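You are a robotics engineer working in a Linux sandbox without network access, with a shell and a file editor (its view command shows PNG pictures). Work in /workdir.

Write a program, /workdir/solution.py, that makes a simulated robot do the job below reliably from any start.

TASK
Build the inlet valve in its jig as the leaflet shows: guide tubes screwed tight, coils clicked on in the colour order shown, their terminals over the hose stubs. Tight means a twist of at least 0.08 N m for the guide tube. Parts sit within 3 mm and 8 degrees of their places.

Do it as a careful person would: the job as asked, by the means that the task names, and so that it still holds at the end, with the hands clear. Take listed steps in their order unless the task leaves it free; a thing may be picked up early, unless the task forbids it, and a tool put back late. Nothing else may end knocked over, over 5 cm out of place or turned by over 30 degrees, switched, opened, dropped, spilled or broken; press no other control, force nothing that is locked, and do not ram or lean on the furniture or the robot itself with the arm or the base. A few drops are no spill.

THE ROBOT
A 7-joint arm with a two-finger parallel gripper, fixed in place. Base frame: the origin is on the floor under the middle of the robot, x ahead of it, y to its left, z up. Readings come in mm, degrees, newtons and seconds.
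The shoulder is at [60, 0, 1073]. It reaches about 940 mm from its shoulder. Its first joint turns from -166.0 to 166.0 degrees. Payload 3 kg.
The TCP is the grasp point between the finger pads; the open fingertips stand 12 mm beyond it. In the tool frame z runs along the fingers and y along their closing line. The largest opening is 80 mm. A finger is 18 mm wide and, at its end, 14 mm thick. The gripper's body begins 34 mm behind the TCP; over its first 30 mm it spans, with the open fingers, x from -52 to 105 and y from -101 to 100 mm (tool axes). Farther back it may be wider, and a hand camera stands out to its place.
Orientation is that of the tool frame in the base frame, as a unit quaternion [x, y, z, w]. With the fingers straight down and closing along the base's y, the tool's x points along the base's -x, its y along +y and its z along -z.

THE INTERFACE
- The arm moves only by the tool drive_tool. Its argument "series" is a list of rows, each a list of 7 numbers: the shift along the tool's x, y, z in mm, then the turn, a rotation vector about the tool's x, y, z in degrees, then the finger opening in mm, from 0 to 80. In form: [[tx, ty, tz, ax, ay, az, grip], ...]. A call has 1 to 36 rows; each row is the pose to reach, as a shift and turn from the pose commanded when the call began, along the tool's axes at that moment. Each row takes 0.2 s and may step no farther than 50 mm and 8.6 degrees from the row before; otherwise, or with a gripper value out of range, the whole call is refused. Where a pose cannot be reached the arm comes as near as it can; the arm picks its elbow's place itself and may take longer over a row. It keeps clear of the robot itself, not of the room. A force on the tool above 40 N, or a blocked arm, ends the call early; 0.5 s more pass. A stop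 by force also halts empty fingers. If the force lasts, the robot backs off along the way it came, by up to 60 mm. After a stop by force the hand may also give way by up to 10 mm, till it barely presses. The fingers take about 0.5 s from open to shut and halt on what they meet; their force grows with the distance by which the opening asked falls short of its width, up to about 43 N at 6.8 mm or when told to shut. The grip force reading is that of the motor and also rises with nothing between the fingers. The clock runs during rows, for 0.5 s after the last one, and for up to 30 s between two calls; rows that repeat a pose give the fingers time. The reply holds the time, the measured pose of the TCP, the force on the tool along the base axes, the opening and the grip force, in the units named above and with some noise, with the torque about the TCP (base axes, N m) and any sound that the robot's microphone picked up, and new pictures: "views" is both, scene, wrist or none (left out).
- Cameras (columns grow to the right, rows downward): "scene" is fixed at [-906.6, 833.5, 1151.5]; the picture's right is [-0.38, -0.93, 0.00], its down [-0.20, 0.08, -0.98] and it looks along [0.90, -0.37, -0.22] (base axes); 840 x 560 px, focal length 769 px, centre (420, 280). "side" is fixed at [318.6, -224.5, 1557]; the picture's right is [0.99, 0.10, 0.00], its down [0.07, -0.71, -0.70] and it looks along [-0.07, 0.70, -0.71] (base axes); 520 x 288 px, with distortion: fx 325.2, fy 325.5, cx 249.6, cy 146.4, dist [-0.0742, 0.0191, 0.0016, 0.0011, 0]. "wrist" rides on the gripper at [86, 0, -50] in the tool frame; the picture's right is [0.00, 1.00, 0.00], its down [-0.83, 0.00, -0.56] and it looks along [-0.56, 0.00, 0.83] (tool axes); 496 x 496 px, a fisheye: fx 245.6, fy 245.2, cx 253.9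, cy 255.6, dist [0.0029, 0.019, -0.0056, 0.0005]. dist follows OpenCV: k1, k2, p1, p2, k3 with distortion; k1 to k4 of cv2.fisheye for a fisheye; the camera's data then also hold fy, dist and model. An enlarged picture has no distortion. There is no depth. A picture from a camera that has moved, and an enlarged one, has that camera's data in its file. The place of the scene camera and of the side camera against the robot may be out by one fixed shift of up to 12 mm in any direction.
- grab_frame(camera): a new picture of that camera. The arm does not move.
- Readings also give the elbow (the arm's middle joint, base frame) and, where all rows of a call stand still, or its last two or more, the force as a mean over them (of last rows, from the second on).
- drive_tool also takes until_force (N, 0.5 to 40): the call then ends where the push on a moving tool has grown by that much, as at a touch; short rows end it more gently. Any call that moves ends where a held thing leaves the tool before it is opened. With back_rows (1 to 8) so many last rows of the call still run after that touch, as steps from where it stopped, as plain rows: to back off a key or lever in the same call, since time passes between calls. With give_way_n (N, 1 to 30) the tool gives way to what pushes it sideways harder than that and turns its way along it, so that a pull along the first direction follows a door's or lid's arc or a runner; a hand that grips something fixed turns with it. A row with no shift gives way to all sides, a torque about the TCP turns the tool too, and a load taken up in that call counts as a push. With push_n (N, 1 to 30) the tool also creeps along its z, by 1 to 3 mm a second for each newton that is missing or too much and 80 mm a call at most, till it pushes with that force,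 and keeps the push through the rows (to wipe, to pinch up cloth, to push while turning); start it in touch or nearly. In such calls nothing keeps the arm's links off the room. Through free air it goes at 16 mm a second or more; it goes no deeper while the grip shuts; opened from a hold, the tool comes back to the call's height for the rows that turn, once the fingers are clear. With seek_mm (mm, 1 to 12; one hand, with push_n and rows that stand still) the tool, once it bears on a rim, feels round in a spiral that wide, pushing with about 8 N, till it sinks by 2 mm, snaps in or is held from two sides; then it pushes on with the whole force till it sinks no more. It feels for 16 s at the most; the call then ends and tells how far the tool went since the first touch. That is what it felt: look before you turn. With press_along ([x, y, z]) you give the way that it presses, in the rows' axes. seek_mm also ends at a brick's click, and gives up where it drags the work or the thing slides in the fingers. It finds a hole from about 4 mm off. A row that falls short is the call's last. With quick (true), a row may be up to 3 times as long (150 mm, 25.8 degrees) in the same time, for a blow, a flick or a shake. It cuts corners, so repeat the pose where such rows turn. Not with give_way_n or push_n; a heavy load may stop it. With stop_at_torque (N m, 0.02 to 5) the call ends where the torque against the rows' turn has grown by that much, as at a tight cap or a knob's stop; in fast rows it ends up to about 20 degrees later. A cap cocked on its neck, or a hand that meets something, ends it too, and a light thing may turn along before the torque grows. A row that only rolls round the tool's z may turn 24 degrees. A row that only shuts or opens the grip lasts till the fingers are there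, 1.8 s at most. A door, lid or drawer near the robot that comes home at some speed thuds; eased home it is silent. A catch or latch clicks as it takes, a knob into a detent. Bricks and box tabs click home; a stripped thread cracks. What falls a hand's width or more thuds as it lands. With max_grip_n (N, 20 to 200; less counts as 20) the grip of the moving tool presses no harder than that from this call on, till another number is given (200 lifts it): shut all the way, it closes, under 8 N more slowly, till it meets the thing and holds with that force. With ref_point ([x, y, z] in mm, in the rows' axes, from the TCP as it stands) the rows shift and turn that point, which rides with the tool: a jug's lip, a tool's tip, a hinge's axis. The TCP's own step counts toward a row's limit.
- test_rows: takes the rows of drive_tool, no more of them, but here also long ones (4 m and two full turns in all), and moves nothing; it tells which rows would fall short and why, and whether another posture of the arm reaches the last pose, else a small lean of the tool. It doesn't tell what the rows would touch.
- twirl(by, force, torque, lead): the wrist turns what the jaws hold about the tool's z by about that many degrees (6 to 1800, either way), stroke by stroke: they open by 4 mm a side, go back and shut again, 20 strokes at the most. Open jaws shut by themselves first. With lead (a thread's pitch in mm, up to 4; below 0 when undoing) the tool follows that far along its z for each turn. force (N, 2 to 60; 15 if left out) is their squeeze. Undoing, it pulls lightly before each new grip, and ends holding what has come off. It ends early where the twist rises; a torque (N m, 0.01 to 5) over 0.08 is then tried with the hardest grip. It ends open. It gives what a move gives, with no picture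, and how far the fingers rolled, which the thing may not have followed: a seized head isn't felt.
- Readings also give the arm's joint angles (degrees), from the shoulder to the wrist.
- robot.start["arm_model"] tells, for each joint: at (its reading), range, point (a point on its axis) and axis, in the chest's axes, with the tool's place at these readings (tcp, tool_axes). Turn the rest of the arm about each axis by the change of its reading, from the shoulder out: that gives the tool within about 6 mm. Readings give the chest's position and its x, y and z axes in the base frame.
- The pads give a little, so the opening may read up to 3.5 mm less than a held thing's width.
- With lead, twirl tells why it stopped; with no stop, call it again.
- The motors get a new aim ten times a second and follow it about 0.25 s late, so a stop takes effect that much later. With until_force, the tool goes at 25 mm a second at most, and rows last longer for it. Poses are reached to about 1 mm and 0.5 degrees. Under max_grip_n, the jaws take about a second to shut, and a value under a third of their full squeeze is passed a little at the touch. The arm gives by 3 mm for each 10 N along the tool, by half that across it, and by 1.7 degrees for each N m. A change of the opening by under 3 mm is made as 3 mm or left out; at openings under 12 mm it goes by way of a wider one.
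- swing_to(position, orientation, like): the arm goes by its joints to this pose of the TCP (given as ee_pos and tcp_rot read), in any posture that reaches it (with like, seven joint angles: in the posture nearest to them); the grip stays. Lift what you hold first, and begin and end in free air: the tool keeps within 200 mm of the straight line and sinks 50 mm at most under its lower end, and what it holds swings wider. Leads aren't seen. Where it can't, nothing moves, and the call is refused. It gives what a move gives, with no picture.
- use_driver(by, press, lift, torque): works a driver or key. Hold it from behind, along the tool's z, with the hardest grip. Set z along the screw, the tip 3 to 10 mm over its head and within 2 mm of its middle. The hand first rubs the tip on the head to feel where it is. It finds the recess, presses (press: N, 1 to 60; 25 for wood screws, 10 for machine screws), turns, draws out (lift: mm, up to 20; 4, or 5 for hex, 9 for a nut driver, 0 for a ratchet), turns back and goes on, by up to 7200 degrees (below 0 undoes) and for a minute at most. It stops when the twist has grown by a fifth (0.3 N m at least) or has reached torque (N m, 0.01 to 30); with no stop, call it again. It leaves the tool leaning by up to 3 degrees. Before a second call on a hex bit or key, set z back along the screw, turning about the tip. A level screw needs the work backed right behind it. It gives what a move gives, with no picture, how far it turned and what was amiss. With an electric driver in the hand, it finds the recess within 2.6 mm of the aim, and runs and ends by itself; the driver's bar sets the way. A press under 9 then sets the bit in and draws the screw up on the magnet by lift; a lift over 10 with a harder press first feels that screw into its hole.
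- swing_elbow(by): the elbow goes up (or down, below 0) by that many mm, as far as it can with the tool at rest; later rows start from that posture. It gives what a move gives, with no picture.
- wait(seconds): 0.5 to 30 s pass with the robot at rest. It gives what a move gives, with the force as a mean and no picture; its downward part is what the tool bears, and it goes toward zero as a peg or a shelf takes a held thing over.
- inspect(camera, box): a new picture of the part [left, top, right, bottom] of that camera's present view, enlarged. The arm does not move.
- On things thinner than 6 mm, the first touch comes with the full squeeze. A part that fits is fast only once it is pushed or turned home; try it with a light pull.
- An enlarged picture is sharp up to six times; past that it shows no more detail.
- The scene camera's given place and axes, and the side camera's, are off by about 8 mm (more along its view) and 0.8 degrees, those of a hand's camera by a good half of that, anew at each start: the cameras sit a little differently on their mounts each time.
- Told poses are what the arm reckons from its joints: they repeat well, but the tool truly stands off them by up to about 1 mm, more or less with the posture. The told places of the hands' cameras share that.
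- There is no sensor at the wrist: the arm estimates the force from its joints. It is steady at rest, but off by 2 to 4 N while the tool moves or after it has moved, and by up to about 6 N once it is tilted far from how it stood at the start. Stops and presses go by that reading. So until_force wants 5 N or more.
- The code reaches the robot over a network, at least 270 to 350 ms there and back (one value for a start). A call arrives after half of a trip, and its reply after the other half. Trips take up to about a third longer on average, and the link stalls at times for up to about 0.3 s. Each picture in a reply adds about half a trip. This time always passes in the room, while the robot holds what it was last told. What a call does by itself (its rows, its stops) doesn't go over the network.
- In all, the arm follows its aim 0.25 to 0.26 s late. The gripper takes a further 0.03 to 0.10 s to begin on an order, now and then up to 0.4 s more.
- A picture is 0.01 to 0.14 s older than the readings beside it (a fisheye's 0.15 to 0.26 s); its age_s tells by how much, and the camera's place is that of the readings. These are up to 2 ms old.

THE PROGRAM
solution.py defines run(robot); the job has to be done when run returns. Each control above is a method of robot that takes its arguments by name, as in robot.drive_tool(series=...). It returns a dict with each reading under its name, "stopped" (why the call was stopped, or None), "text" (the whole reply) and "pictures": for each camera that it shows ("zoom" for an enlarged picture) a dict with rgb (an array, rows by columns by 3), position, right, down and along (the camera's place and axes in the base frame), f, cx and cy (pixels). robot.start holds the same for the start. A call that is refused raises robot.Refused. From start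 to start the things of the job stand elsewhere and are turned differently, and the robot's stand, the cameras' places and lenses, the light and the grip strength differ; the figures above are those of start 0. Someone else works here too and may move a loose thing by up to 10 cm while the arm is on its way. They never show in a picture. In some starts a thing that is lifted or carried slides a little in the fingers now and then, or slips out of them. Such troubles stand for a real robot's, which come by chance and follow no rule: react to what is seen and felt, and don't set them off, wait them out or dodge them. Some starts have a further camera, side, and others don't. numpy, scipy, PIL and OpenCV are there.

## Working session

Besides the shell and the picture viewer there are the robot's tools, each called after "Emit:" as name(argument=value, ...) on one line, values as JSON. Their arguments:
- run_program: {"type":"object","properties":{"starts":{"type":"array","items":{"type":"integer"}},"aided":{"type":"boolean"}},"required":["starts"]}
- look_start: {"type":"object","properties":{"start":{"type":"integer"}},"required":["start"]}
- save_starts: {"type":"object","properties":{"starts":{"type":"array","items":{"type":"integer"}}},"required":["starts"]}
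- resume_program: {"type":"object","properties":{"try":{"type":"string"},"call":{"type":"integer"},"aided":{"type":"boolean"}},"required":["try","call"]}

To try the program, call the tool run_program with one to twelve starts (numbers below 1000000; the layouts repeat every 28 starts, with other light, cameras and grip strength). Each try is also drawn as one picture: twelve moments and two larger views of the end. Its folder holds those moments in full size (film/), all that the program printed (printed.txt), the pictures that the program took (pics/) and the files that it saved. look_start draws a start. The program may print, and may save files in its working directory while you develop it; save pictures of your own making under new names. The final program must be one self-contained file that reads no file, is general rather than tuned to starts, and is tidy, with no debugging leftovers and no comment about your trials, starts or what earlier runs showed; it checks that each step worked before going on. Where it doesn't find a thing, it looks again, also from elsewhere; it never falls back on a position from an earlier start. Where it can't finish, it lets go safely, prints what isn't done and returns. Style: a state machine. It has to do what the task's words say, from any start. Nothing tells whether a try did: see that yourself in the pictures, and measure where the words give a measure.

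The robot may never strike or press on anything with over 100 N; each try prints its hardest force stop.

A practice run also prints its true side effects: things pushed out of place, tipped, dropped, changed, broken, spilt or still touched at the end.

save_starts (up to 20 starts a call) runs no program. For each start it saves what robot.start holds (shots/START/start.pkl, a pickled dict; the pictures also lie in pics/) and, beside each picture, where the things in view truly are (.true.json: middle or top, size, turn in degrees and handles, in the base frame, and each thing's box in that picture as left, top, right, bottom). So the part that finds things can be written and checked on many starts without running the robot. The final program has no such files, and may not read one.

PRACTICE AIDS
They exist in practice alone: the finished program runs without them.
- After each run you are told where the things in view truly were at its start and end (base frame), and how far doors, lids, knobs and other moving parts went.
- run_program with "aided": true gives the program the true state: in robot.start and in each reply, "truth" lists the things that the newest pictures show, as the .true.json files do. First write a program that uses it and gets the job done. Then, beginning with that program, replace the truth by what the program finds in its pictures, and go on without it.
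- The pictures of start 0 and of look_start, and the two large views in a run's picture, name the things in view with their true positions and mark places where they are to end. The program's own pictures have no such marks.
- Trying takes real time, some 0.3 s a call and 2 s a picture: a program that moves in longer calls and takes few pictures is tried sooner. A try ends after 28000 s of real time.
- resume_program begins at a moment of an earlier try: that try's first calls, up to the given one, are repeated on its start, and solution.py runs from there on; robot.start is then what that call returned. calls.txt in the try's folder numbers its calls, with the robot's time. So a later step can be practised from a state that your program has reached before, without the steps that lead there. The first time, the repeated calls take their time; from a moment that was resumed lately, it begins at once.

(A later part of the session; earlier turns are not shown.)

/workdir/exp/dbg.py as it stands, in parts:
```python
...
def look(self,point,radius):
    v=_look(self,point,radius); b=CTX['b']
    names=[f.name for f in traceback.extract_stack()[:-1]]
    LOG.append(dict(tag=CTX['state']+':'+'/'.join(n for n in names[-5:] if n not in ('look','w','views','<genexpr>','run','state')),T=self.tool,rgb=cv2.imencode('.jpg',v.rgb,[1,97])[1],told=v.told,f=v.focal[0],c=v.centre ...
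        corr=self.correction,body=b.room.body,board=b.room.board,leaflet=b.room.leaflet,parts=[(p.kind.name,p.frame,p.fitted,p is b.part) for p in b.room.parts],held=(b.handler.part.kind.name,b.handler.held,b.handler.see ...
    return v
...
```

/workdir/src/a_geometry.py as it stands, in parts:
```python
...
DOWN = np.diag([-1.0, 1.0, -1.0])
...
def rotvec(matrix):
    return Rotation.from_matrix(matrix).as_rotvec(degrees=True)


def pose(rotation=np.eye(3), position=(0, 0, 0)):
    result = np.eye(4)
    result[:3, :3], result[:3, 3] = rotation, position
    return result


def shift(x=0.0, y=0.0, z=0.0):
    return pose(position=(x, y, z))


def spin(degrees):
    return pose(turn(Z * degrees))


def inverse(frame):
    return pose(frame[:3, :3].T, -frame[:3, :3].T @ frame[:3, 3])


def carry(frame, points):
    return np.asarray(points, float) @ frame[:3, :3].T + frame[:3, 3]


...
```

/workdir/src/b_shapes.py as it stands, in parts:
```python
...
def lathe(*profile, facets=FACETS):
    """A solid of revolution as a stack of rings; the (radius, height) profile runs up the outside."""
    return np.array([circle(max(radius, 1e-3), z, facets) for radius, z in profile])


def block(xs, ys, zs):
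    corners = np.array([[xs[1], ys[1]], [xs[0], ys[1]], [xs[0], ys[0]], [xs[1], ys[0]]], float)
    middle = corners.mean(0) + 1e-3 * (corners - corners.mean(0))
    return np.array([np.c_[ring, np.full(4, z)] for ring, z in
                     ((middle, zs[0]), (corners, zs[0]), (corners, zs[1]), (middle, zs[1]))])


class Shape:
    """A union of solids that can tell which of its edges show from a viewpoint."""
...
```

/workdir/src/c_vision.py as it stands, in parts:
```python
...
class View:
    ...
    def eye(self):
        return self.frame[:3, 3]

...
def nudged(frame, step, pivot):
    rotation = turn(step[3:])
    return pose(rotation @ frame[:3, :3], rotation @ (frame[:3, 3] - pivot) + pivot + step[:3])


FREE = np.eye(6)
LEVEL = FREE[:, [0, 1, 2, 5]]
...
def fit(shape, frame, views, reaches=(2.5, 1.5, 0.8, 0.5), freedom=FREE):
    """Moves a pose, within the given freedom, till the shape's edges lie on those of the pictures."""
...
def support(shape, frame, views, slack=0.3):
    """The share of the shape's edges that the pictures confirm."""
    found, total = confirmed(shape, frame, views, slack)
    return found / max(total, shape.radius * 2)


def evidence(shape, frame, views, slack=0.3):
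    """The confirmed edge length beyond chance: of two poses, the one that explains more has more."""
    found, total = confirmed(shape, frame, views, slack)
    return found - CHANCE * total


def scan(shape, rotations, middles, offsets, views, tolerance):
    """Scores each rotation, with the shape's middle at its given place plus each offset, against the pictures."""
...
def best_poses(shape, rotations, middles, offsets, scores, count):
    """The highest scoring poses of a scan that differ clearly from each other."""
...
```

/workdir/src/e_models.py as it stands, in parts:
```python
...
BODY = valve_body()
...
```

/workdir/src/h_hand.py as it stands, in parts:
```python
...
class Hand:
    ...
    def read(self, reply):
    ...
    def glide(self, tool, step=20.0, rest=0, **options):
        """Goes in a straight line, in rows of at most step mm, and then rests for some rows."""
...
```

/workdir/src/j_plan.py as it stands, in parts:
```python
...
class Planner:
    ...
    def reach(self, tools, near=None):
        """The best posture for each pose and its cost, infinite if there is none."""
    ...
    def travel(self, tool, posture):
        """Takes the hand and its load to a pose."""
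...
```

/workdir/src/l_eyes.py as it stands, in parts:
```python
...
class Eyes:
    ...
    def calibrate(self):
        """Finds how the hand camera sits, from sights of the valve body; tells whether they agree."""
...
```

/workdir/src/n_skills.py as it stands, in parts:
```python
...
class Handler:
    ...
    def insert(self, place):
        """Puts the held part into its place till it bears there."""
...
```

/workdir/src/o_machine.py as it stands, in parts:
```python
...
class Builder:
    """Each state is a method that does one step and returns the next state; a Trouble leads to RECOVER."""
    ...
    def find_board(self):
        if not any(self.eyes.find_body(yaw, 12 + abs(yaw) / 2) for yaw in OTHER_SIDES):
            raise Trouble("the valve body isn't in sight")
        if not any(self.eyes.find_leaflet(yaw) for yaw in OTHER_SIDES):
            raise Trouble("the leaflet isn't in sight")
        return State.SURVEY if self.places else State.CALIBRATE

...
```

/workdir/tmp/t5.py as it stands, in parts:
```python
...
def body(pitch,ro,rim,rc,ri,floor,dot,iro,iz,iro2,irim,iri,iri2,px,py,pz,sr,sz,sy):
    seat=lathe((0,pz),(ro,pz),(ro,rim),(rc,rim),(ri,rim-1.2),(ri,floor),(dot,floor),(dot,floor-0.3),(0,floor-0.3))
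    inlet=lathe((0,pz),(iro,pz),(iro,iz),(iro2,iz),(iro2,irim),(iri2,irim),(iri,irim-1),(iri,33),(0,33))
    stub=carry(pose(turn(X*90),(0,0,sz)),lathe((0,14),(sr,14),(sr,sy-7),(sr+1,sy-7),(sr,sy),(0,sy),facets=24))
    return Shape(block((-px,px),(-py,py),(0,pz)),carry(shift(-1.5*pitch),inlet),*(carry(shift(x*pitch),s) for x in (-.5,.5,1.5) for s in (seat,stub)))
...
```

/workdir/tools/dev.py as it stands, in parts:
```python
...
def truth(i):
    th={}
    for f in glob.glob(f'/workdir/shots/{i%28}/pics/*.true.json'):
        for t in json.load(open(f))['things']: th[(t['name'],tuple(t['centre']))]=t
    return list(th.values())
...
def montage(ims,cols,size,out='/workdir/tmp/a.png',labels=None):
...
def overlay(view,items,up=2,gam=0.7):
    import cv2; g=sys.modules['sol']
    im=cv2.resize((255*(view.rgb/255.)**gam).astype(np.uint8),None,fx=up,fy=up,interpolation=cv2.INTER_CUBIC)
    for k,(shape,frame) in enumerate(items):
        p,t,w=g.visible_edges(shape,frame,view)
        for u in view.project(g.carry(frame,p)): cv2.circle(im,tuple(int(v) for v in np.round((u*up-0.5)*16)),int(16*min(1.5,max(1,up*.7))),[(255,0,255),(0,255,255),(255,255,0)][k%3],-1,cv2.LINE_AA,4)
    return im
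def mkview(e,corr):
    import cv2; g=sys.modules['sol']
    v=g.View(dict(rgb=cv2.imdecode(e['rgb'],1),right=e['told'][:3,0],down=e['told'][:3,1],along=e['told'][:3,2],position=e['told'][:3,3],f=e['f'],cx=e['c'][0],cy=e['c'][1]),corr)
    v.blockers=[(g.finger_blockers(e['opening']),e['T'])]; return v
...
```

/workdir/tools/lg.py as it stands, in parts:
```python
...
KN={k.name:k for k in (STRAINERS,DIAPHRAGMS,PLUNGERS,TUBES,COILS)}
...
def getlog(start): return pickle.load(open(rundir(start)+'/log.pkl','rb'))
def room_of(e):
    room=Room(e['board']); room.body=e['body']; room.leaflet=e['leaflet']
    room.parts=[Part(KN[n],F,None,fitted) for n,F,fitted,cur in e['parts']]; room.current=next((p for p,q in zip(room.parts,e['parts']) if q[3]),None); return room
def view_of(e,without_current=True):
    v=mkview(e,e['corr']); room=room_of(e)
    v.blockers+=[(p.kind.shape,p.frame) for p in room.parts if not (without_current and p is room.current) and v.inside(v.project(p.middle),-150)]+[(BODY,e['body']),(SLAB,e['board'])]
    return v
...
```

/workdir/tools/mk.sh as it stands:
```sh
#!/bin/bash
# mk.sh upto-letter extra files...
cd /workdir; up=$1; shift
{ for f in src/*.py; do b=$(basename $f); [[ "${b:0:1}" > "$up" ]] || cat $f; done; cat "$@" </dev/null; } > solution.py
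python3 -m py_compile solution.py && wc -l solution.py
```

```bash
cd /workdir && export OMP_NUM_THREADS=1 OPENBLAS_NUM_THREADS=1 && cat > tmp/c2.py <<'EOF'
import sys; sys.path.insert(0,'tools')
from lg import *
for st in (66,73):
    L=getlog(st); groups={}
    for e in L:
        if e['tag'].startswith('R') and '_' in e['tag'][:6]: groups.setdefault(e['tag'].split(':')[0],[]).append(e)
    c0=L[-1]['corr']; B0=L[-1]['body']; print(st,'corr',c0[:3,3],rotvec(c0[:3,:3]))
    for name,es in groups.items():
        out=[];Rs=[]
        for e in es:
            v=mkview(e,c0); F=fit(BODY,B0,[v],(2,1.2,.7,.5,.5),LEVEL); G=fit(BODY,F,[v],(1,.7,.5,.5),FREE)
            P=carry(inverse(B0),e['point']); out.append(np.r_[carry(F,P)-carry(B0,P),carry(G,P)-carry(B0,P),rotvec(G[:3,:3]@B0[:3,:3].T)]); Rs.append(e['T'][:3,:3])
        out=np.array(out); out-=out.mean(0); print('  ',name)
        for o,R in zip(out,Rs): print('       tool',o[:3]@R,'free',o[3:6]@R,o[6:]@R)
EOF
python3 tmp/c2.py
```

```text
66 corr [-0.6  -1.88  4.1 ] [0.56 0.13 0.  ]
   R0_85
       tool [-0.24 -0.26  0.03] free [-0.13 -0.19 -0.22] [ 0.08  0.15 -0.07]
       tool [-0.34  0.01  0.12] free [-0.33  0.05  0.26] [-0.02 -0.21  0.17]
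       tool [ 0.02  0.08 -0.19] free [ 0.04  0.13 -0.14] [ 0.13  0.16 -0.07]
       tool [-0.68  0.27  0.04] free [-0.65  0.22  0.1 ] [-0.03 -0.16 -0.03]
   R0_125
       tool [0.4  0.53 0.22] free [0.56 0.63 0.12] [ 0.21 -0.19  0.06]
       tool [-0.18  0.35 -0.  ] free [-0.15  0.37  0.09] [-0.13 -0.23  0.  ]
       tool [ 0.29  0.37 -0.02] free [ 0.37  0.46 -0.1 ] [ 0.33 -0.24 -0.04]
       tool [-0.01  0.24 -0.19] free [ 0.02  0.18 -0.12] [-0.08 -0.11 -0.03]
   R-70_100
       tool [-0.13  0.14  0.17] free [ 0.35  0.21 -0.5 ] [ 0.38 -0.03  0.15]
       tool [-0.1   0.43  0.06] free [-0.09  0.56  0.24] [-0.15 -0.14 -0.13]
       tool [-0.15  0.54 -0.27] free [ 0.06  0.59 -0.09] [ 0.34 -0.23  0.05]
       tool [-0.49  0.42  0.05] free [-0.48  0.27  0.36] [ 0.04 -0.18 -0.07]
   R70_85
       tool [-0.41  0.42  0.15] free [-0.4   0.47  0.01] [ 0.04 -0.19 -0.15]
       tool [-0.14  0.49 -0.1 ] free [-0.21  0.51  0.1 ] [-0.11 -0.18  0.15]
       tool [-0.43  0.6   0.23] free [-0.52  0.56  0.31] [-0.01 -0.07 -0.02]
       tool [-0.32  0.47 -0.28] free [-0.3   0.39 -0.42] [-0.22 -0.24  0.01]
73 corr [-0.86  3.52  7.07] [ 0.06  0.15 -0.5 ]
   R0_85
       tool [-0.05 -0.27 -0.06] free [-0.03 -0.25 -0.19] [0.08 0.02 0.15]
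       tool [-0.07 -0.14  0.04] free [-0.09 -0.09 -0.06] [ 0.24 -0.23 -0.01]
       tool [ 0.05 -0.17  0.07] free [ 0.08 -0.06 -0.06] [ 0.16 -0.19 -0.03]
       tool [-0.17 -0.04 -0.05] free [-0.28  0.02  0.31] [ 0.45 -0.14 -0.1 ]
   R0_125
       tool [-0.27 -0.3   0.06] free [-0.16 -0.26 -0.05] [ 0.36 -0.33  0.07]
       tool [-0.21 -0.08  0.37] free [-0.2  -0.09  0.44] [-0.14 -0.2  -0.08]
       tool [-0.36 -0.35 -0.1 ] free [-0.26 -0.3  -0.23] [ 0.3  -0.45  0.1 ]
       tool [-0.17 -0.17 -0.33] free [-0.16 -0.19 -0.16] [-0.02 -0.25 -0.09]
   R-70_100
       tool [-1.    0.05  0.77] free [-0.94  0.    0.92] [ 0.11 -0.4  -0.13]
       tool [-0.34 -0.43 -0.15] free [-0.35 -0.42 -0.47] [ 0.   -0.4  -0.01]
       tool [-0.5   0.01 -0.33] free [-0.46  0.04 -0.51] [ 0.29 -0.47  0.09]
       tool [-0.3   0.08 -0.29] free [-0.38  0.07  0.06] [ 0.07 -0.22  0.05]
   R70_85
       tool [-0.07 -0.3   0.11] free [ 0.01 -0.26 -0.04] [ 0.05 -0.45 -0.11]
       tool [-0.   0.2 -0.1] free [-0.12  0.16  0.29] [-0.09 -0.34  0.2 ]
       tool [-0.52  0.04  0.32] free [-0.45 -0.02  0.23] [ 0.05 -0.35 -0.16]
       tool [-0.34 -0.25 -0.34] free [-0.35 -0.3  -0.47] [-0.18 -0.34  0.07]
```

```bash
cd /workdir && cat > exp/e11.py <<'EOF'

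def run(robot):
    b=Builder(robot); CTX['b']=b; CTX['state']='X'
    b.find_board(); b.calibrate()
    hand,room,pl=b.hand,b.room,b.planner
    x,h=0,90
    tools=np.array([room.body@shift(x,0,h)@spin(y)@pose(DOWN) for y in range(0,360,15)])
    P,C=pl.reach(tools); mid=(hand.kinematics.low[6]+hand.kinematics.high[6])/2
    k=(C+np.abs(P[:,6]-mid)/10).argmin(); pl.travel(tools[k],P[k])
    B0=room.body; Pt=np.array([x,0,30.])
    def rel(T): return np.r_[T[:3,3]-hand.aim[:3,3],rotvec(T[:3,:3]@hand.aim[:3,:3].T)]
    for roll in (-135,-45,45,135):
        hand.glide(tools[k]@spin(roll)); print('roll',roll,rel(hand.tool))
        for j in range(3):
            v=hand.look(carry(B0,Pt),80); F=fit(BODY,B0,[v],(2,1.2,.7,.5,.5),LEVEL)
            print('   pic',rel(hand.tool),'body',carry(F,Pt)-carry(B0,Pt))
            if j==0: hand.read(robot.wait(seconds=1.0)); print('   wait',rel(hand.tool))
EOF
tools/mk.sh z exp/dbg.py exp/e11.py
```

```text
2362 solution.py
```

Emit:
run_program(starts=[66], aided=true)

```text
start 66: the program ran to its end; ended at 63 s after 38 calls; force stops 0; side effects: none; picture: runs/021_start66/film.png
truly, at the start (base frame, mm): diaphragm middle [780.0, 73.0, 764.0], turned 13.0 degrees; plunger middle [669.0, 28.0, 768.0], turned 73.0 degrees; diaphragm middle [798.0, -154.0, 764.0], turned -102.0 degrees; plunger middle [935.0, -42.0, 754.0], turned 43.0 degrees; diaphragm middle [897.0, -28.0, 764.0], turned 44.0 degrees; plunger middle [719.0, 122.0, 768.0], turned 117.0 degrees; inlet strainer middle [622.0, -11.0, 767.0], turned -61.0 degrees; guide tube middle [437.0, -184.0, 767.0], turned 165.0 degrees; red coil middle [311.0, -289.0, 769.0], turned -131.0 degrees; guide tube middle [329.0, -213.0, 753.0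], turned -71.0 degrees; blue coil middle [683.0, -253.0, 769.0], turned -176.0 degrees; guide tube middle [400.0, -347.0, 767.0], turned -175.0 degrees; green coil middle [481.0, -454.0, 769.0], turned -115.0 degrees; inlet valve body middle [630.0, -135.0, 778.0], turned -135.0 degrees; inlet valve board middle [636.0, -141.0, 751.0], turned -135.0 degrees
truly, at the end (base frame, mm): diaphragm middle [780.0, 73.0, 764.0], turned 13.0 degrees; plunger middle [669.0, 28.0, 768.0], turned 73.0 degrees; diaphragm middle [798.0, -154.0, 764.0], turned -102.0 degrees; plunger middle [935.0, -42.0, 754.0], turned 43.0 degrees; diaphragm middle [897.0, -28.0, 764.0], turned 44.0 degrees; plunger middle [719.0, 122.0, 768.0], turned 117.0 degrees; inlet strainer middle [622.0, -11.0, 767.0], turned -61.0 degrees; guide tube middle [437.0, -184.0, 767.0], turned 165.0 degrees; red coil middle [311.0, -289.0, 769.0], turned -131.0 degrees; guide tube middle [329.0, -213.0, 753.0], turned -71.0 degrees; blue coil middle [683.0, -253.0, 769.0], turned -176.0 degrees; guide tube middle [400.0, -347.0, 767.0], turned -175.0 degrees; green coil middle [481.0, -454.0, 769.0], turned -115.0 degrees; inlet valve body middle [630.0, -135.0, 778.0], turned -135.0 degrees; inlet valve board middle [636.0, -141.0, 751.0], turned -135.0 degrees; inlet valve leaflet middle [904.0, -283.0, 873.0], turned -127.0 degrees
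[0] FIND_BOARD  (real 0)
[6] CALIBRATE  (real 4)
roll -135 [ 0.16 -0.02 -0.04  0.21 -0.14 -0.07]
   pic [ 0.01 -0.21 -0.11  0.06 -0.16 -0.14] body [-0.51 -0.42 -0.14]
   wait [-0.16 -0.04 -0.34  0.1  -0.13 -0.31]
   pic [ 0.02 -0.13 -0.11  0.07 -0.16 -0.19] body [-0.37 -0.12 -0.11]
   pic [ 0.03 -0.12 -0.11  0.07 -0.16 -0.19] body [-0.33 -0.14 -0.08]
roll -45 [-0.14 -0.15  0.28  0.25  0.05  0.07]
   pic [-0.26 -0.57  0.08  0.2  -0.    0.18] body [-0.12  0.23 -0.37]
   wait [-0.25 -0.29  0.06  0.09  0.07  0.16]
   pic [-0.3  -0.56  0.07  0.19  0.    0.21] body [-0.1   0.25 -0.32]
   pic [-0.3  -0.55  0.07  0.19  0.    0.21] body [-0.12  0.21 -0.35]
roll 45 [-0.15 -0.41  0.36  0.08 -0.24 -0.2 ]
   pic [-0.06  0.28 -0.17  0.03 -0.24 -0.04] body [ 0.13 -0.08 -0.07]
   wait [-0.05  0.24 -0.18  0.08 -0.24 -0.07]
   pic [-0.14  0.25 -0.17  0.03 -0.23  0.01] body [ 0.05 -0.11  0.04]
   pic [-0.14  0.25 -0.18  0.03 -0.23  0.01] body [ 0.07 -0.11  0.01]
roll 135 [-0.15  0.24  0.12  0.07 -0.09  0.  ]
   pic [ 0.08  0.08  0.22  0.06 -0.21  0.08] body [-0.1  -0.55 -0.02]
   wait [-0.04  0.13  0.23  0.05 -0.25  0.07]
   pic [ 0.14  0.07  0.31  0.07 -0.21  0.12] body [-0.07 -0.49  0.02]
   pic [ 0.14  0.07  0.31  0.07 -0.21  0.12] body [-0.07 -0.48  0.06]
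```

```bash
cd /workdir && export OMP_NUM_THREADS=1 OPENBLAS_NUM_THREADS=1 && cat > tmp/s1.py <<'EOF'
import sys; sys.path.insert(0,'tools')
from lg import *
PAD_MIDDLE=3.5
def slid(shape,tool,held,views):
    pivot=carry(tool,Z*PAD_MIDDLE); frame=tool@held; across,along=tool[:3,1],tool[:3,2]
    turned=np.array([nudged(frame,np.r_[0,0,0,across*by],pivot) for by in range(-45,46,3)])
    rotations,middles=turned[:,:3,:3],turned[:,:3,:3]@shape.middle+turned[:,:3,3]
    offsets=np.arange(-10,16,0.7)[:,None]*along
    starts=[frame]+best_poses(shape,rotations,middles,offsets,scan(shape,rotations,middles,offsets,views,0.6),3)
    fits=[]
    for start in starts:
        lever=np.radians(np.cross(across,carry(start,shape.middle)-pivot))
        fits.append(fit(shape,start,views,(1.2,.7,.5),np.array([[*along,0,0,0],[*lever,*across]]).T))
    merits=np.array([evidence(shape,f,views) for f in fits]); m=merits.copy(); merits[0]*=1.15
    return fits[merits.argmax()],m
for st in map(int,sys.argv[1:]):
    L=getlog(st)
    for n,e in enumerate(L):
        if 'check_hold' in e['tag']:
            name,held,_=e['held']; sh=KN[name].shape; v=view_of(e,False)
            F,m=slid(sh,e['T'],held,[v]); G=inverse(e['T'])@F; D=G@inverse(held)
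            print(st,n+1,e['tag'][:7],name,'slide',carry(D,Z*3.5)-Z*3.5,'turn',round(rotvec(D[:3,:3])[1],1),'sup',round(support(sh,F,[v]),2),round(support(sh,e['T']@held,[v]),2),m.round())
EOF
python3 tmp/s1.py 58 65; grep -h inserted runs/*_start58/printed.txt
```

```text
58 62 INSERT: strainer slide [ 0.06 -0.    0.54] turn -9.2 sup 0.6 0.32 [12. 23.  4.  9.]
58 69 INSERT: diaphragm slide [ 0.01  0.   -0.87] turn -3.4 sup 0.5 0.39 [27. 42. 12. 28.]
58 76 INSERT: diaphragm slide [ 0.    0.   -0.38] turn -6.5 sup 0.45 0.31 [20. 37. 20. 28.]
58 83 INSERT: diaphragm slide [ 0.    0.   -0.05] turn -0.3 sup 0.54 0.53 [50. 46. 18. 27.]
58 90 INSERT: plunger slide [0.   0.   0.22] turn -0.5 sup 0.72 0.59 [26. 26. 19. -0.]
58 97 INSERT: plunger slide [ 0.   -0.    0.06] turn -0.8 sup 0.69 0.67 [25. 25.  9. 12.]
58 104 INSERT: plunger slide [-0.    0.   -0.15] turn -0.5 sup 0.78 0.72 [28. 28. 13.  4.]
58 113 RESTAGE guide tube slide [-0.   -0.   -0.35] turn -0.3 sup 0.61 0.4 [42. 41. 11. -1.]
58 119 INSERT: guide tube slide [ 0.   -0.    0.21] turn 0.0 sup 0.56 0.54 [77. 77. 53. 15.]
58 126 RESTAGE guide tube slide [-0.   -0.   -0.23] turn 0.8 sup 0.63 0.49 [45. 45. 23.  8.]
58 132 INSERT: guide tube slide [ 0.   -0.    0.07] turn -0.1 sup 0.5 0.5 [63. 66. 23.  3.]
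58 139 RESTAGE guide tube slide [ 0.01 -0.   -0.73] turn -0.8 sup 0.56 0.34 [28. 38. 23. -1.]
58 145 INSERT: guide tube slide [0.   0.   0.46] turn -0.5 sup 0.5 0.38 [64. 59. 13. 18.]
58 152 RESTAGE coil slide [-0.   -0.    0.04] turn -0.7 sup 0.54 0.51 [130. 147.   8.   1.]
58 159 INSERT: coil slide [ 0.   -0.   -0.39] turn -0.5 sup 0.51 0.4 [138. 153.  71.  11.]
58 166 INSERT: coil slide [0.   0.   0.02] turn -0.7 sup 0.57 0.55 [157. 168.  71.  72.]
58 173 INSERT: coil slide [-0.    0.    0.02] turn 0.5 sup 0.57 0.53 [108. 108.  49.  -3.]
58 175 RECOVER coil slide [-0.    0.   -0.11] turn 0.0 sup 0.55 0.54 [101.  88.   3.  33.]
58 182 INSERT: coil slide [ 0.    0.   -0.35] turn -0.3 sup 0.55 0.45 [149. 149.  78.  18.]
65 64 INSERT: strainer slide [-0.   -0.   -0.34] turn -4.5 sup 0.86 0.38 [34. 35.  9.  2.]
65 66 INSERT: strainer slide [-0.   -0.   -0.25] turn -0.2 sup 0.65 0.54 [24. 24. 19.  2.]
65 73 INSERT: diaphragm slide [-0.01 -0.    0.48] turn -3.7 sup 0.5 0.41 [36. 44. 10. 31.]
65 80 INSERT: diaphragm slide [ 0.   -0.    0.16] turn -2.4 sup 0.57 0.48 [53. 55. 13. 35.]
65 82 INSERT: diaphragm slide [ 0.02  0.   -3.63] turn 17.6 sup 0.6 0.35 [22. 62.  9. 12.]
65 83 RECOVER diaphragm slide [-0.   -0.   -0.12] turn 0.3 sup 0.65 0.63 [69. 73. 16.  5.]
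65 89 INSERT: diaphragm slide [ 0.   -0.   -0.04] turn -2.1 sup 0.51 0.47 [45. 48. 15. 15.]
65 96 INSERT: diaphragm slide [ 0.    0.   -0.56] turn -3.1 sup 0.54 0.4 [38. 49. 28. 18.]
65 103 INSERT: plunger slide [ 0.    0.   -0.63] turn -0.8 sup 0.73 0.29 [27. 27. 11. 16.]
65 110 RESTAGE plunger slide [ 0.    0.   -0.81] turn -0.7 sup 0.65 0.3 [28. 28. 12. 20.]
65 116 INSERT: plunger slide [ 0.    0.   -0.45] turn -1.4 sup 0.65 0.33 [22. 23.  1.  3.]
65 123 RESTAGE plunger slide [ 0.06 -0.    2.82] turn -1.9 sup 0.7 0.13 [10. 22.  3. 13.]
65 130 INSERT: plunger slide [ 0.85 -0.   10.8 ] turn -10.6 sup 0.58 0.25 [ 3.  1. 26.  2.]
65 131 RECOVER plunger slide [ 0.15  0.   -2.68] turn 3.3 sup 0.47 0.18 [13.  2. 18.  4.]
65 144 INSERT: plunger slide [ 0.    0.   -0.43] turn 0.0 sup 0.57 0.31 [19. 19. 14.  2.]
65 151 RESTAGE guide tube slide [-0. -0.  0.] turn -0.1 sup 0.38 0.37 [19. 22. -8. -5.]
65 157 INSERT: guide tube slide [-0.   -0.    0.16] turn -0.1 sup 0.48 0.46 [59. 58. 28.  4.]
65 164 RESTAGE guide tube slide [-0.  -0.   0.4] turn -0.2 sup 0.63 0.48 [39. 34. 12. -4.]
65 170 INSERT: guide tube slide [-0.  -0.   0.1] turn -0.6 sup 0.52 0.49 [66. 66. 24.  4.]
65 177 RESTAGE guide tube slide [ 0.07 -0.    1.16] turn -3.9 sup 0.39 0.22 [20. 44. -8. -6.]
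65 183 INSERT: guide tube slide [-0.    0.    0.05] turn -0.7 sup 0.5 0.49 [ 62.  67.  19. -10.]
65 190 INSERT: coil slide [ 0.  -0.  -0.1] turn -1.5 sup 0.48 0.37 [121. 107.  74.  32.]
65 197 INSERT: coil slide [-0.  -0.   0.1] turn -1.1 sup 0.5 0.47 [89. 85. -8. 33.]
65 204 INSERT: coil slide [-0.    0.   -0.11] turn 1.3 sup 0.48 0.42 [ 95. 119.  67.  24.]
   inserted [1.44 0.34 1.16] F [0.4 2.  2. ]
   inserted [ 0.59  0.46 -0.33] F [0.1 1.  1.3]
   inserted [ 0.23 -0.58 -0.05] F [0.7 1.5 3.4]
   inserted [-0.36 -0.01  0.18] F [-0.8  0.6  3.1]
   inserted [-0.5   0.07  0.17] F [-0.7  0.6  4.2]
   inserted [0.36 0.35 0.05] F [0.9 1.  3.5]
   inserted [-0.44  0.45  0.22] F [0.1 1.3 3.7]
   inserted [-0.04 -0.29  5.25] F [-0.3  0.8  4.8]
   inserted [-0.19 -0.64  5.25] F [-0.6  1.1  4.2]
   inserted [ 0.11 -0.35  5.56] F [-1.7  1.3  3. ]
   inserted [-0.26  0.29  1.23] F [0.5 3.  2.4]
   inserted [-0.05  0.42  1.29] F [-0.6  1.7  4.2]
   inserted [-0.37  0.08  1.  ] F [0.3 0.9 2.7]
```

```bash
cd /workdir && export OMP_NUM_THREADS=1 OPENBLAS_NUM_THREADS=1 && cat > tmp/s2.py <<'EOF'
import sys; sys.path.insert(0,'tools')
from lg import *
ims=[];lab=[]
for st,n in [(58,61),(58,62),(65,63),(65,64),(58,75),(58,76)]:
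    e=getlog(st)[n-1]; name,held,_=e['held']; sh=KN[name].shape; v=view_of(e,False)
    ims.append(overlay(v,[(sh,e['T']@held)],up=1,gam=0.5)); lab.append(f'{st} {n}')
montage(ims,3,600,labels=lab)
EOF
python3 tmp/s2.py
```

```text
(no output)
```

View /workdir/tmp/a.png

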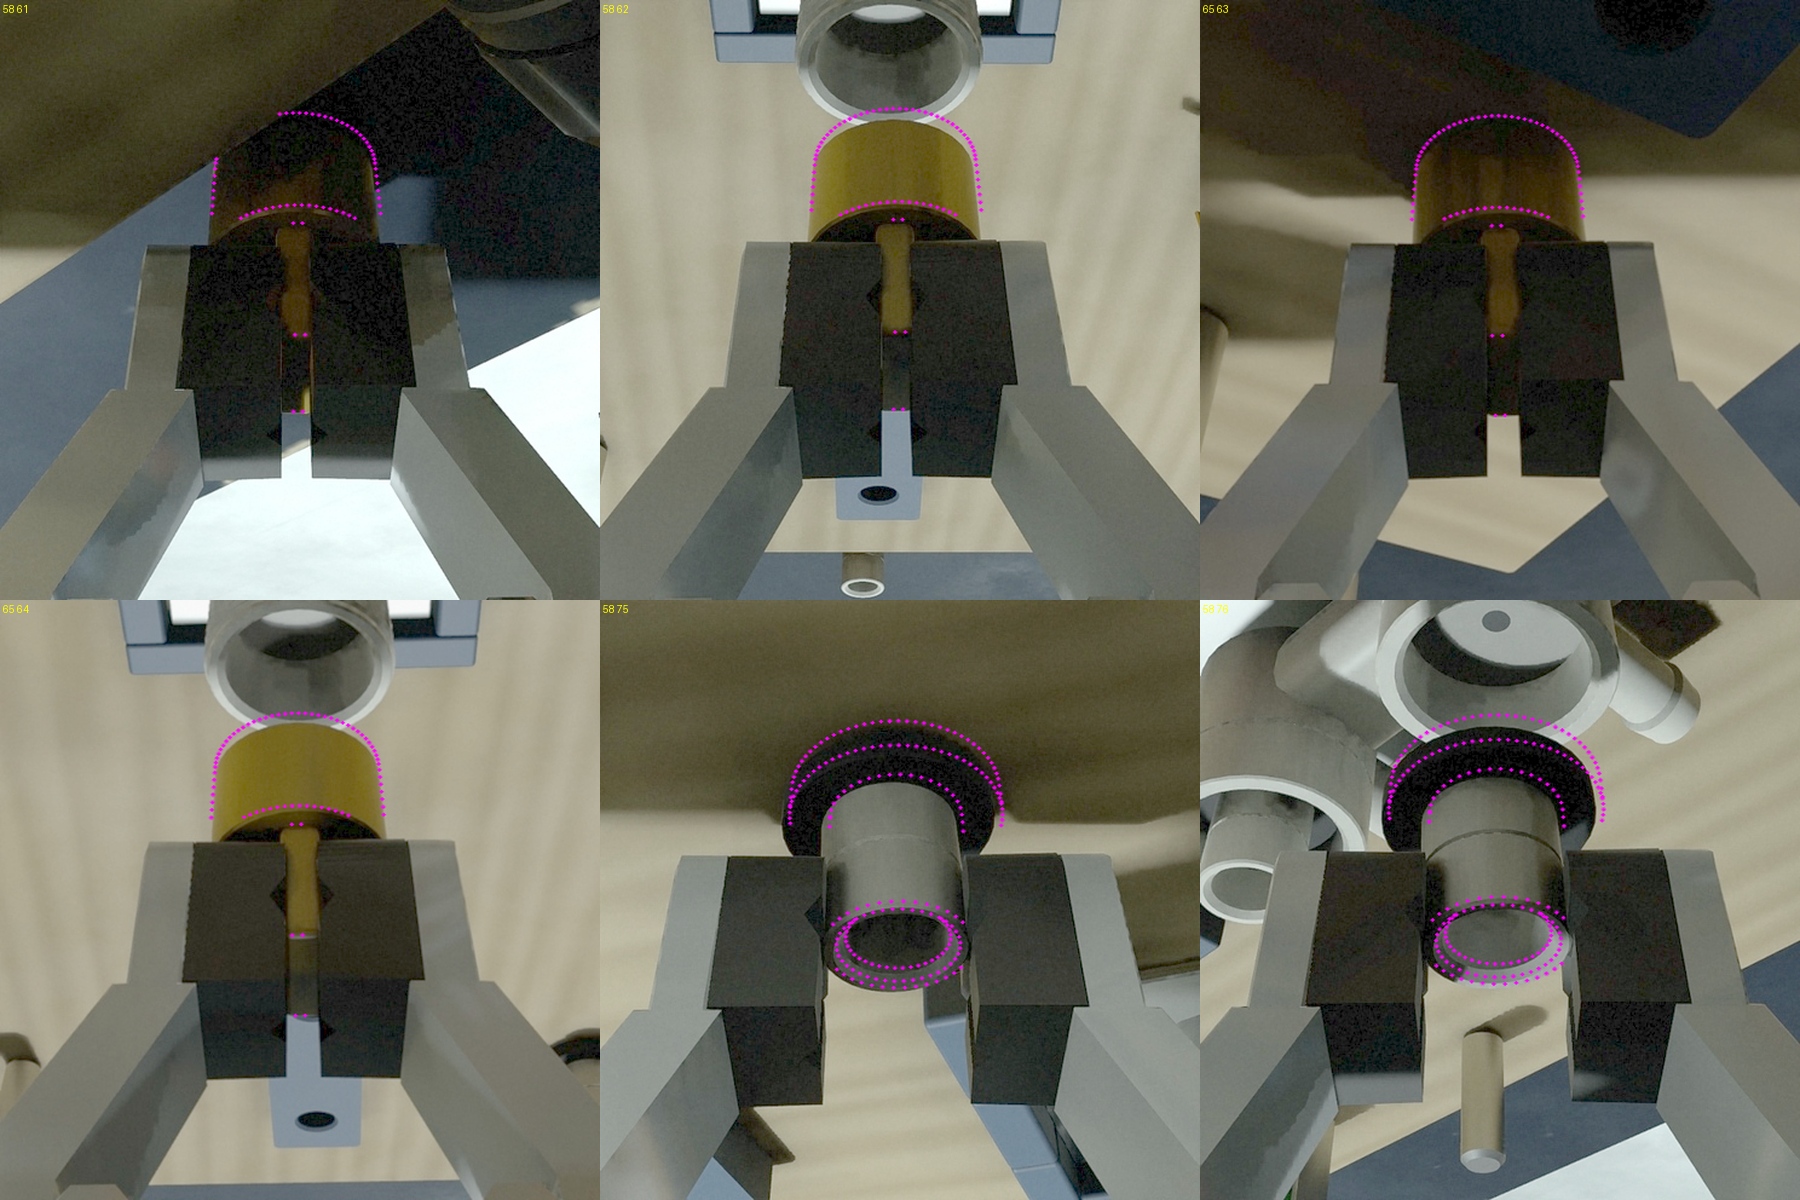

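```bash
cd /workdir && export OMP_NUM_THREADS=1 OPENBLAS_NUM_THREADS=1 && python3 - <<'EOF'
import sys; sys.path.insert(0,'tools')
from dev import *
seen=set()
for i in range(28):
    for t in truth(i):
        k=(t['name'].split()[-1],tuple(t.get('size',())))
        if k not in seen and k[0] in('strainer','diaphragm','plunger','tube','coil'): seen.add(k); print(i,k,t['centre'][2])
EOF
cat > tmp/s3.py <<'EOF'
import sys; sys.path.insert(0,'tools')
from lg import *
ims=[];lab=[]
for st,ns in [(58,(59,60,66,67)),(65,(61,62,71,72))]:
  L=getlog(st)
  for n in ns:
    e=L[n-1]; v=view_of(e); p=room_of(e).current
    im=overlay(v,[],up=1,gam=0.45); ims.append(im); lab.append(f'{st} {n} {e["tag"]}')
montage(ims,4,480,labels=lab)
EOF
python3 tmp/s3.py
```

```text
0 ('diaphragm', (24.0, 24.0, 19.0)) 764.0
0 ('plunger', (10.0, 10.0, 28.0)) 768.0
0 ('strainer', (20.0, 20.0, 27.0)) 767.0
0 ('tube', (31.0, 31.0, 54.0)) 767.0
0 ('coil', (33.0, 45.0, 31.0)) 769.0
```

View /workdir/tmp/a.png

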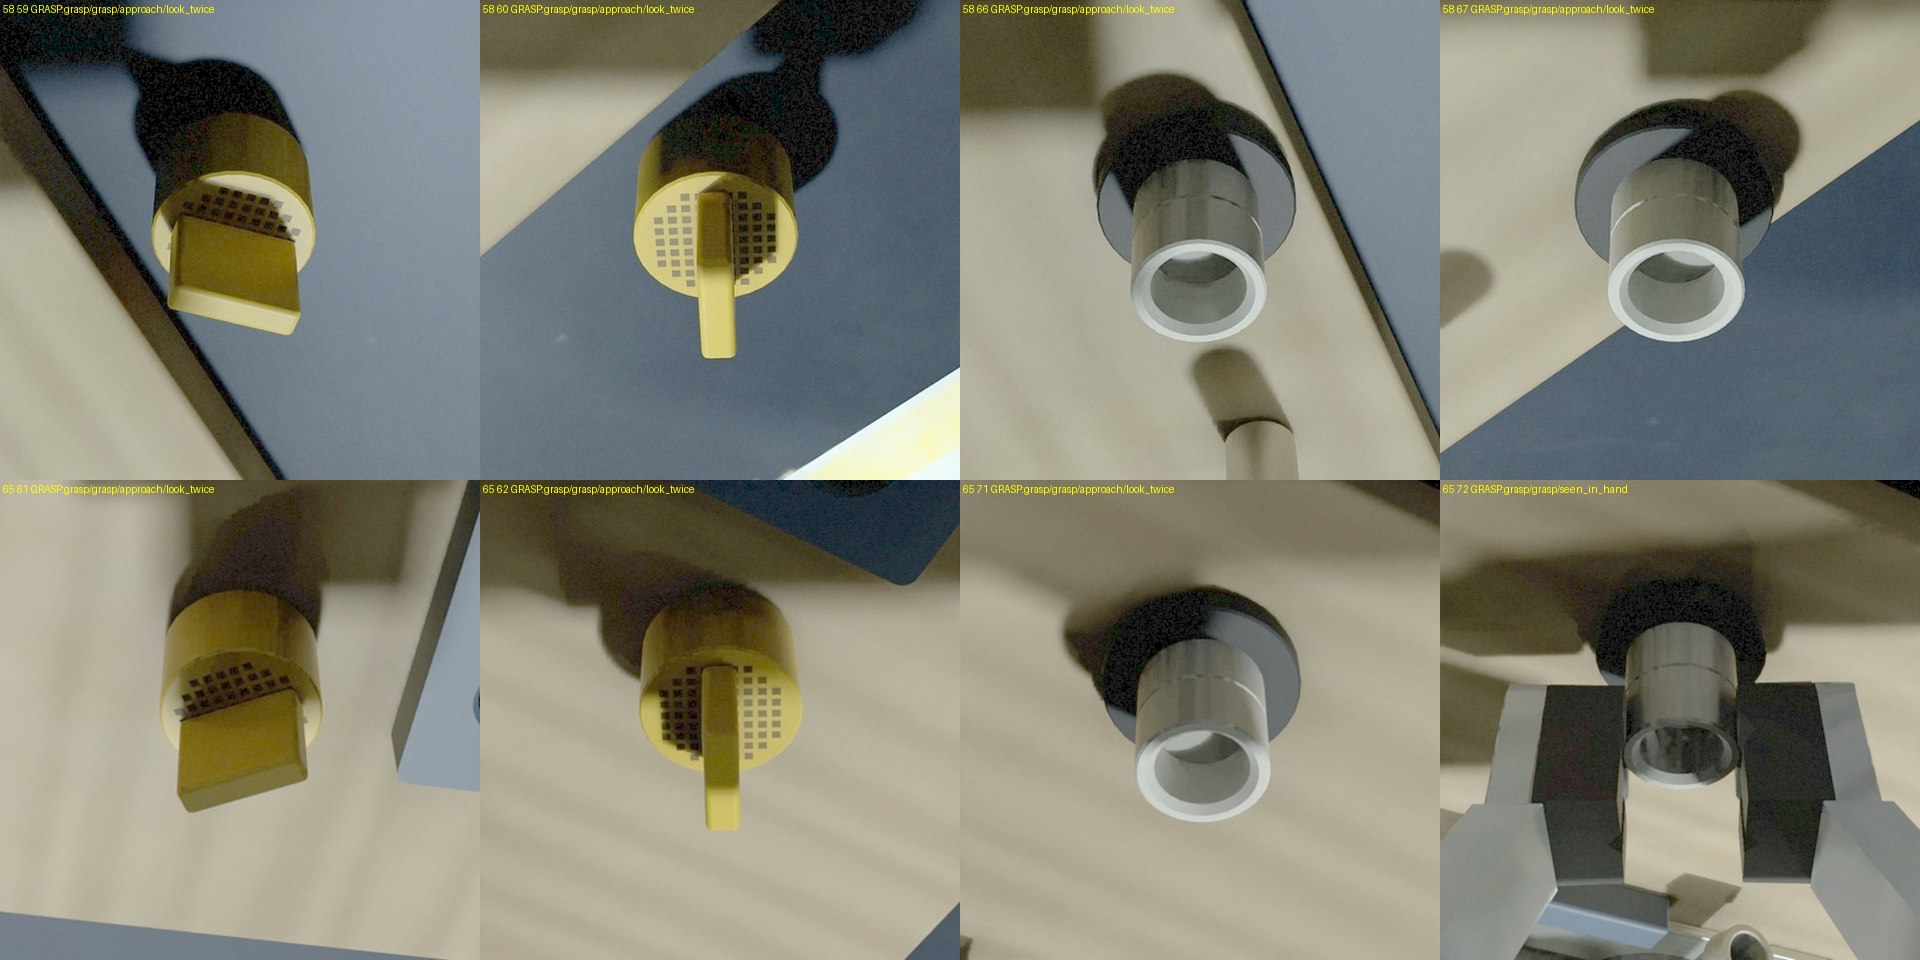

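```bash
cd /workdir && export OMP_NUM_THREADS=1 OPENBLAS_NUM_THREADS=1 && cat > tmp/s4.py <<'EOF'
import sys; sys.path.insert(0,'tools')
from lg import *
name=sys.argv[1]; starts=list(map(int,sys.argv[2:]))
MK={'strainer':(lambda r,c,h,a,b,H,e: Shape(lathe((0,0),(r-c,0),(r,c),(r,h),(0,h)),block((-a,a),(-b,b),(h,H))),[10,1.5,13.5,7,2,26.6,0],[0,1,2,3,4,5]),
 'diaphragm':(lambda R,c,h,r,o,H,r2,r3,z3,z4: Shape(lathe((0,0),(R-c,0),(R,c),(R,h),(r,h),(r,H-o),(r-o,H),(r2,H),(r3,z3),(r3,z4),(0,z4))),[12,0.6,3.5,7.45,0.3,19,6.2,5.3,18.1,11],[0,1,2,3,4,6,7,8,9]),
 'plunger':(lambda r,c,H,c2: Shape(lathe((0,0),(r-c,0),(r,c2),(r,H-c2),(r-c,H),(0,H))),[5,1.05,28,1.1],[0,1,2,3])}
mk,p,free=MK[name]; p=np.array(p,float)
groups=[]
for st in starts:
    L=getlog(st)
    for n,e in enumerate(L):
        if e['held'] and e['held'][0]==name and e['tag'].startswith('INSERT') and 'check_hold' in e['tag'] and L[n-1]['tag'].startswith('GRASP'):
            T=e['T']; groups.append([[view_of(e,False)],T@e['held'][1],np.kron(np.eye(2),T[:3,:3])[:,[0,1,2]]])
        room=room_of(e)
        if room.current and room.current.kind.name==name and 'approach' in e['tag'] and L[n-1]['tag']==e['tag']:
            groups.append([[view_of(e),view_of(L[n-1])],room.current.frame,LEVEL])
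print(len(groups))
def score(p,update=False):
    sh=mk(*p); tot=[]
    for g_ in groups:
        F=fit(sh,g_[1],g_[0],(1.2,.7,.5,.5) if update else (.5,),g_[2])
        if update: g_[1]=F
        tot.append(support(sh,F,g_[0],0.15))
    return np.array(tot)
best=score(p,True); print(best.mean(),best)
for step in (0.4,0.2,0.1):
    for k in free:
        for sgn in (1,-1):
            while True:
                q=p.copy(); q[k]+=sgn*step
                if q[k]<0.05: break
                s=score(q)
                if s.mean()>best.mean()+5e-4: p=q; best=score(p,True)
                else: break
    print(step,p,best.mean())
print(best)
for g_ in groups:
    if len(g_[0])==1:
        v=g_[0][0]; T=v.blockers[0][1]; print('in hand',(inverse(T)@g_[1])[:3,3])
EOF
(python3 tmp/s4.py strainer 58 65 > tmp/o1; python3 tmp/s4.py plunger 58 65 >> tmp/o1) & python3 tmp/s4.py diaphragm 58 65; wait; cat tmp/o1
```

```text
14
0.6122441361456319 [0.69 0.63 0.61 0.42 0.62 0.67 0.64 0.68 0.59 0.68 0.43 0.74 0.47 0.7 ]
0.4 [12.    0.6   3.5   7.45  0.3  19.    6.2   5.3  18.1  11.  ] 0.6363035215667389
0.2 [12.    0.8   3.5   7.45  0.3  19.    6.2   5.3  18.1  11.2 ] 0.6468463641807195
0.1 [12.    0.8   3.6   7.55  0.3  19.    6.3   5.3  18.1  11.2 ] 0.6597976061157794
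[0.74 0.74 0.64 0.58 0.63 0.73 0.65 0.77 0.59 0.67 0.48 0.75 0.57 0.69]
in hand [-1.3  -0.32 25.05]
in hand [-1.17 -0.67 24.77]
in hand [-0.77 -0.19 24.77]
in hand [-1.9   0.34 26.61]
in hand [-1.4   0.22 26.26]
in hand [-1.5   0.3  25.82]
in hand [-1.77  0.33 26.17]
4
0.717779377159927 [0.65 0.86 0.56 0.81]
0.4 [10.   1.1 13.9  7.   2.  26.6  0. ] 0.7751264896078217
0.2 [10.   1.1 13.9  7.2  2.  26.4  0. ] 0.7899392154473972
0.1 [ 9.9  1.1 14.   7.2  2.  26.3  0. ] 0.8008581119931729
[0.7  0.93 0.64 0.93]
in hand [-0.36 -0.29 27.29]
in hand [-0.83  0.04 27.53]
17
0.7045717469579289 [0.77 0.87 0.83 0.7  0.68 0.76 0.67 0.82 0.64 0.65 0.67 0.68 0.82 0.2  0.74 0.7  0.79]
0.4 [ 5.    1.05 28.    1.1 ] 0.7045717469579289
0.2 [ 5.    1.25 28.    1.1 ] 0.7180333481601675
0.1 [ 5.    1.15 28.    1.1 ] 0.725315679490593
[0.79 0.89 0.86 0.77 0.7  0.79 0.74 0.8  0.65 0.65 0.61 0.68 0.83 0.22 0.75 0.76 0.83]
in hand [-0.17 -0.36 24.75]
in hand [-0.17 -0.27 24.35]
in hand [-0.41 -0.22 23.73]
in hand [-0.2   0.27 24.51]
in hand [-0.66  0.4  24.08]
in hand [-1.77  0.14 25.54]
in hand [-0.61  0.4  24.9 ]
```

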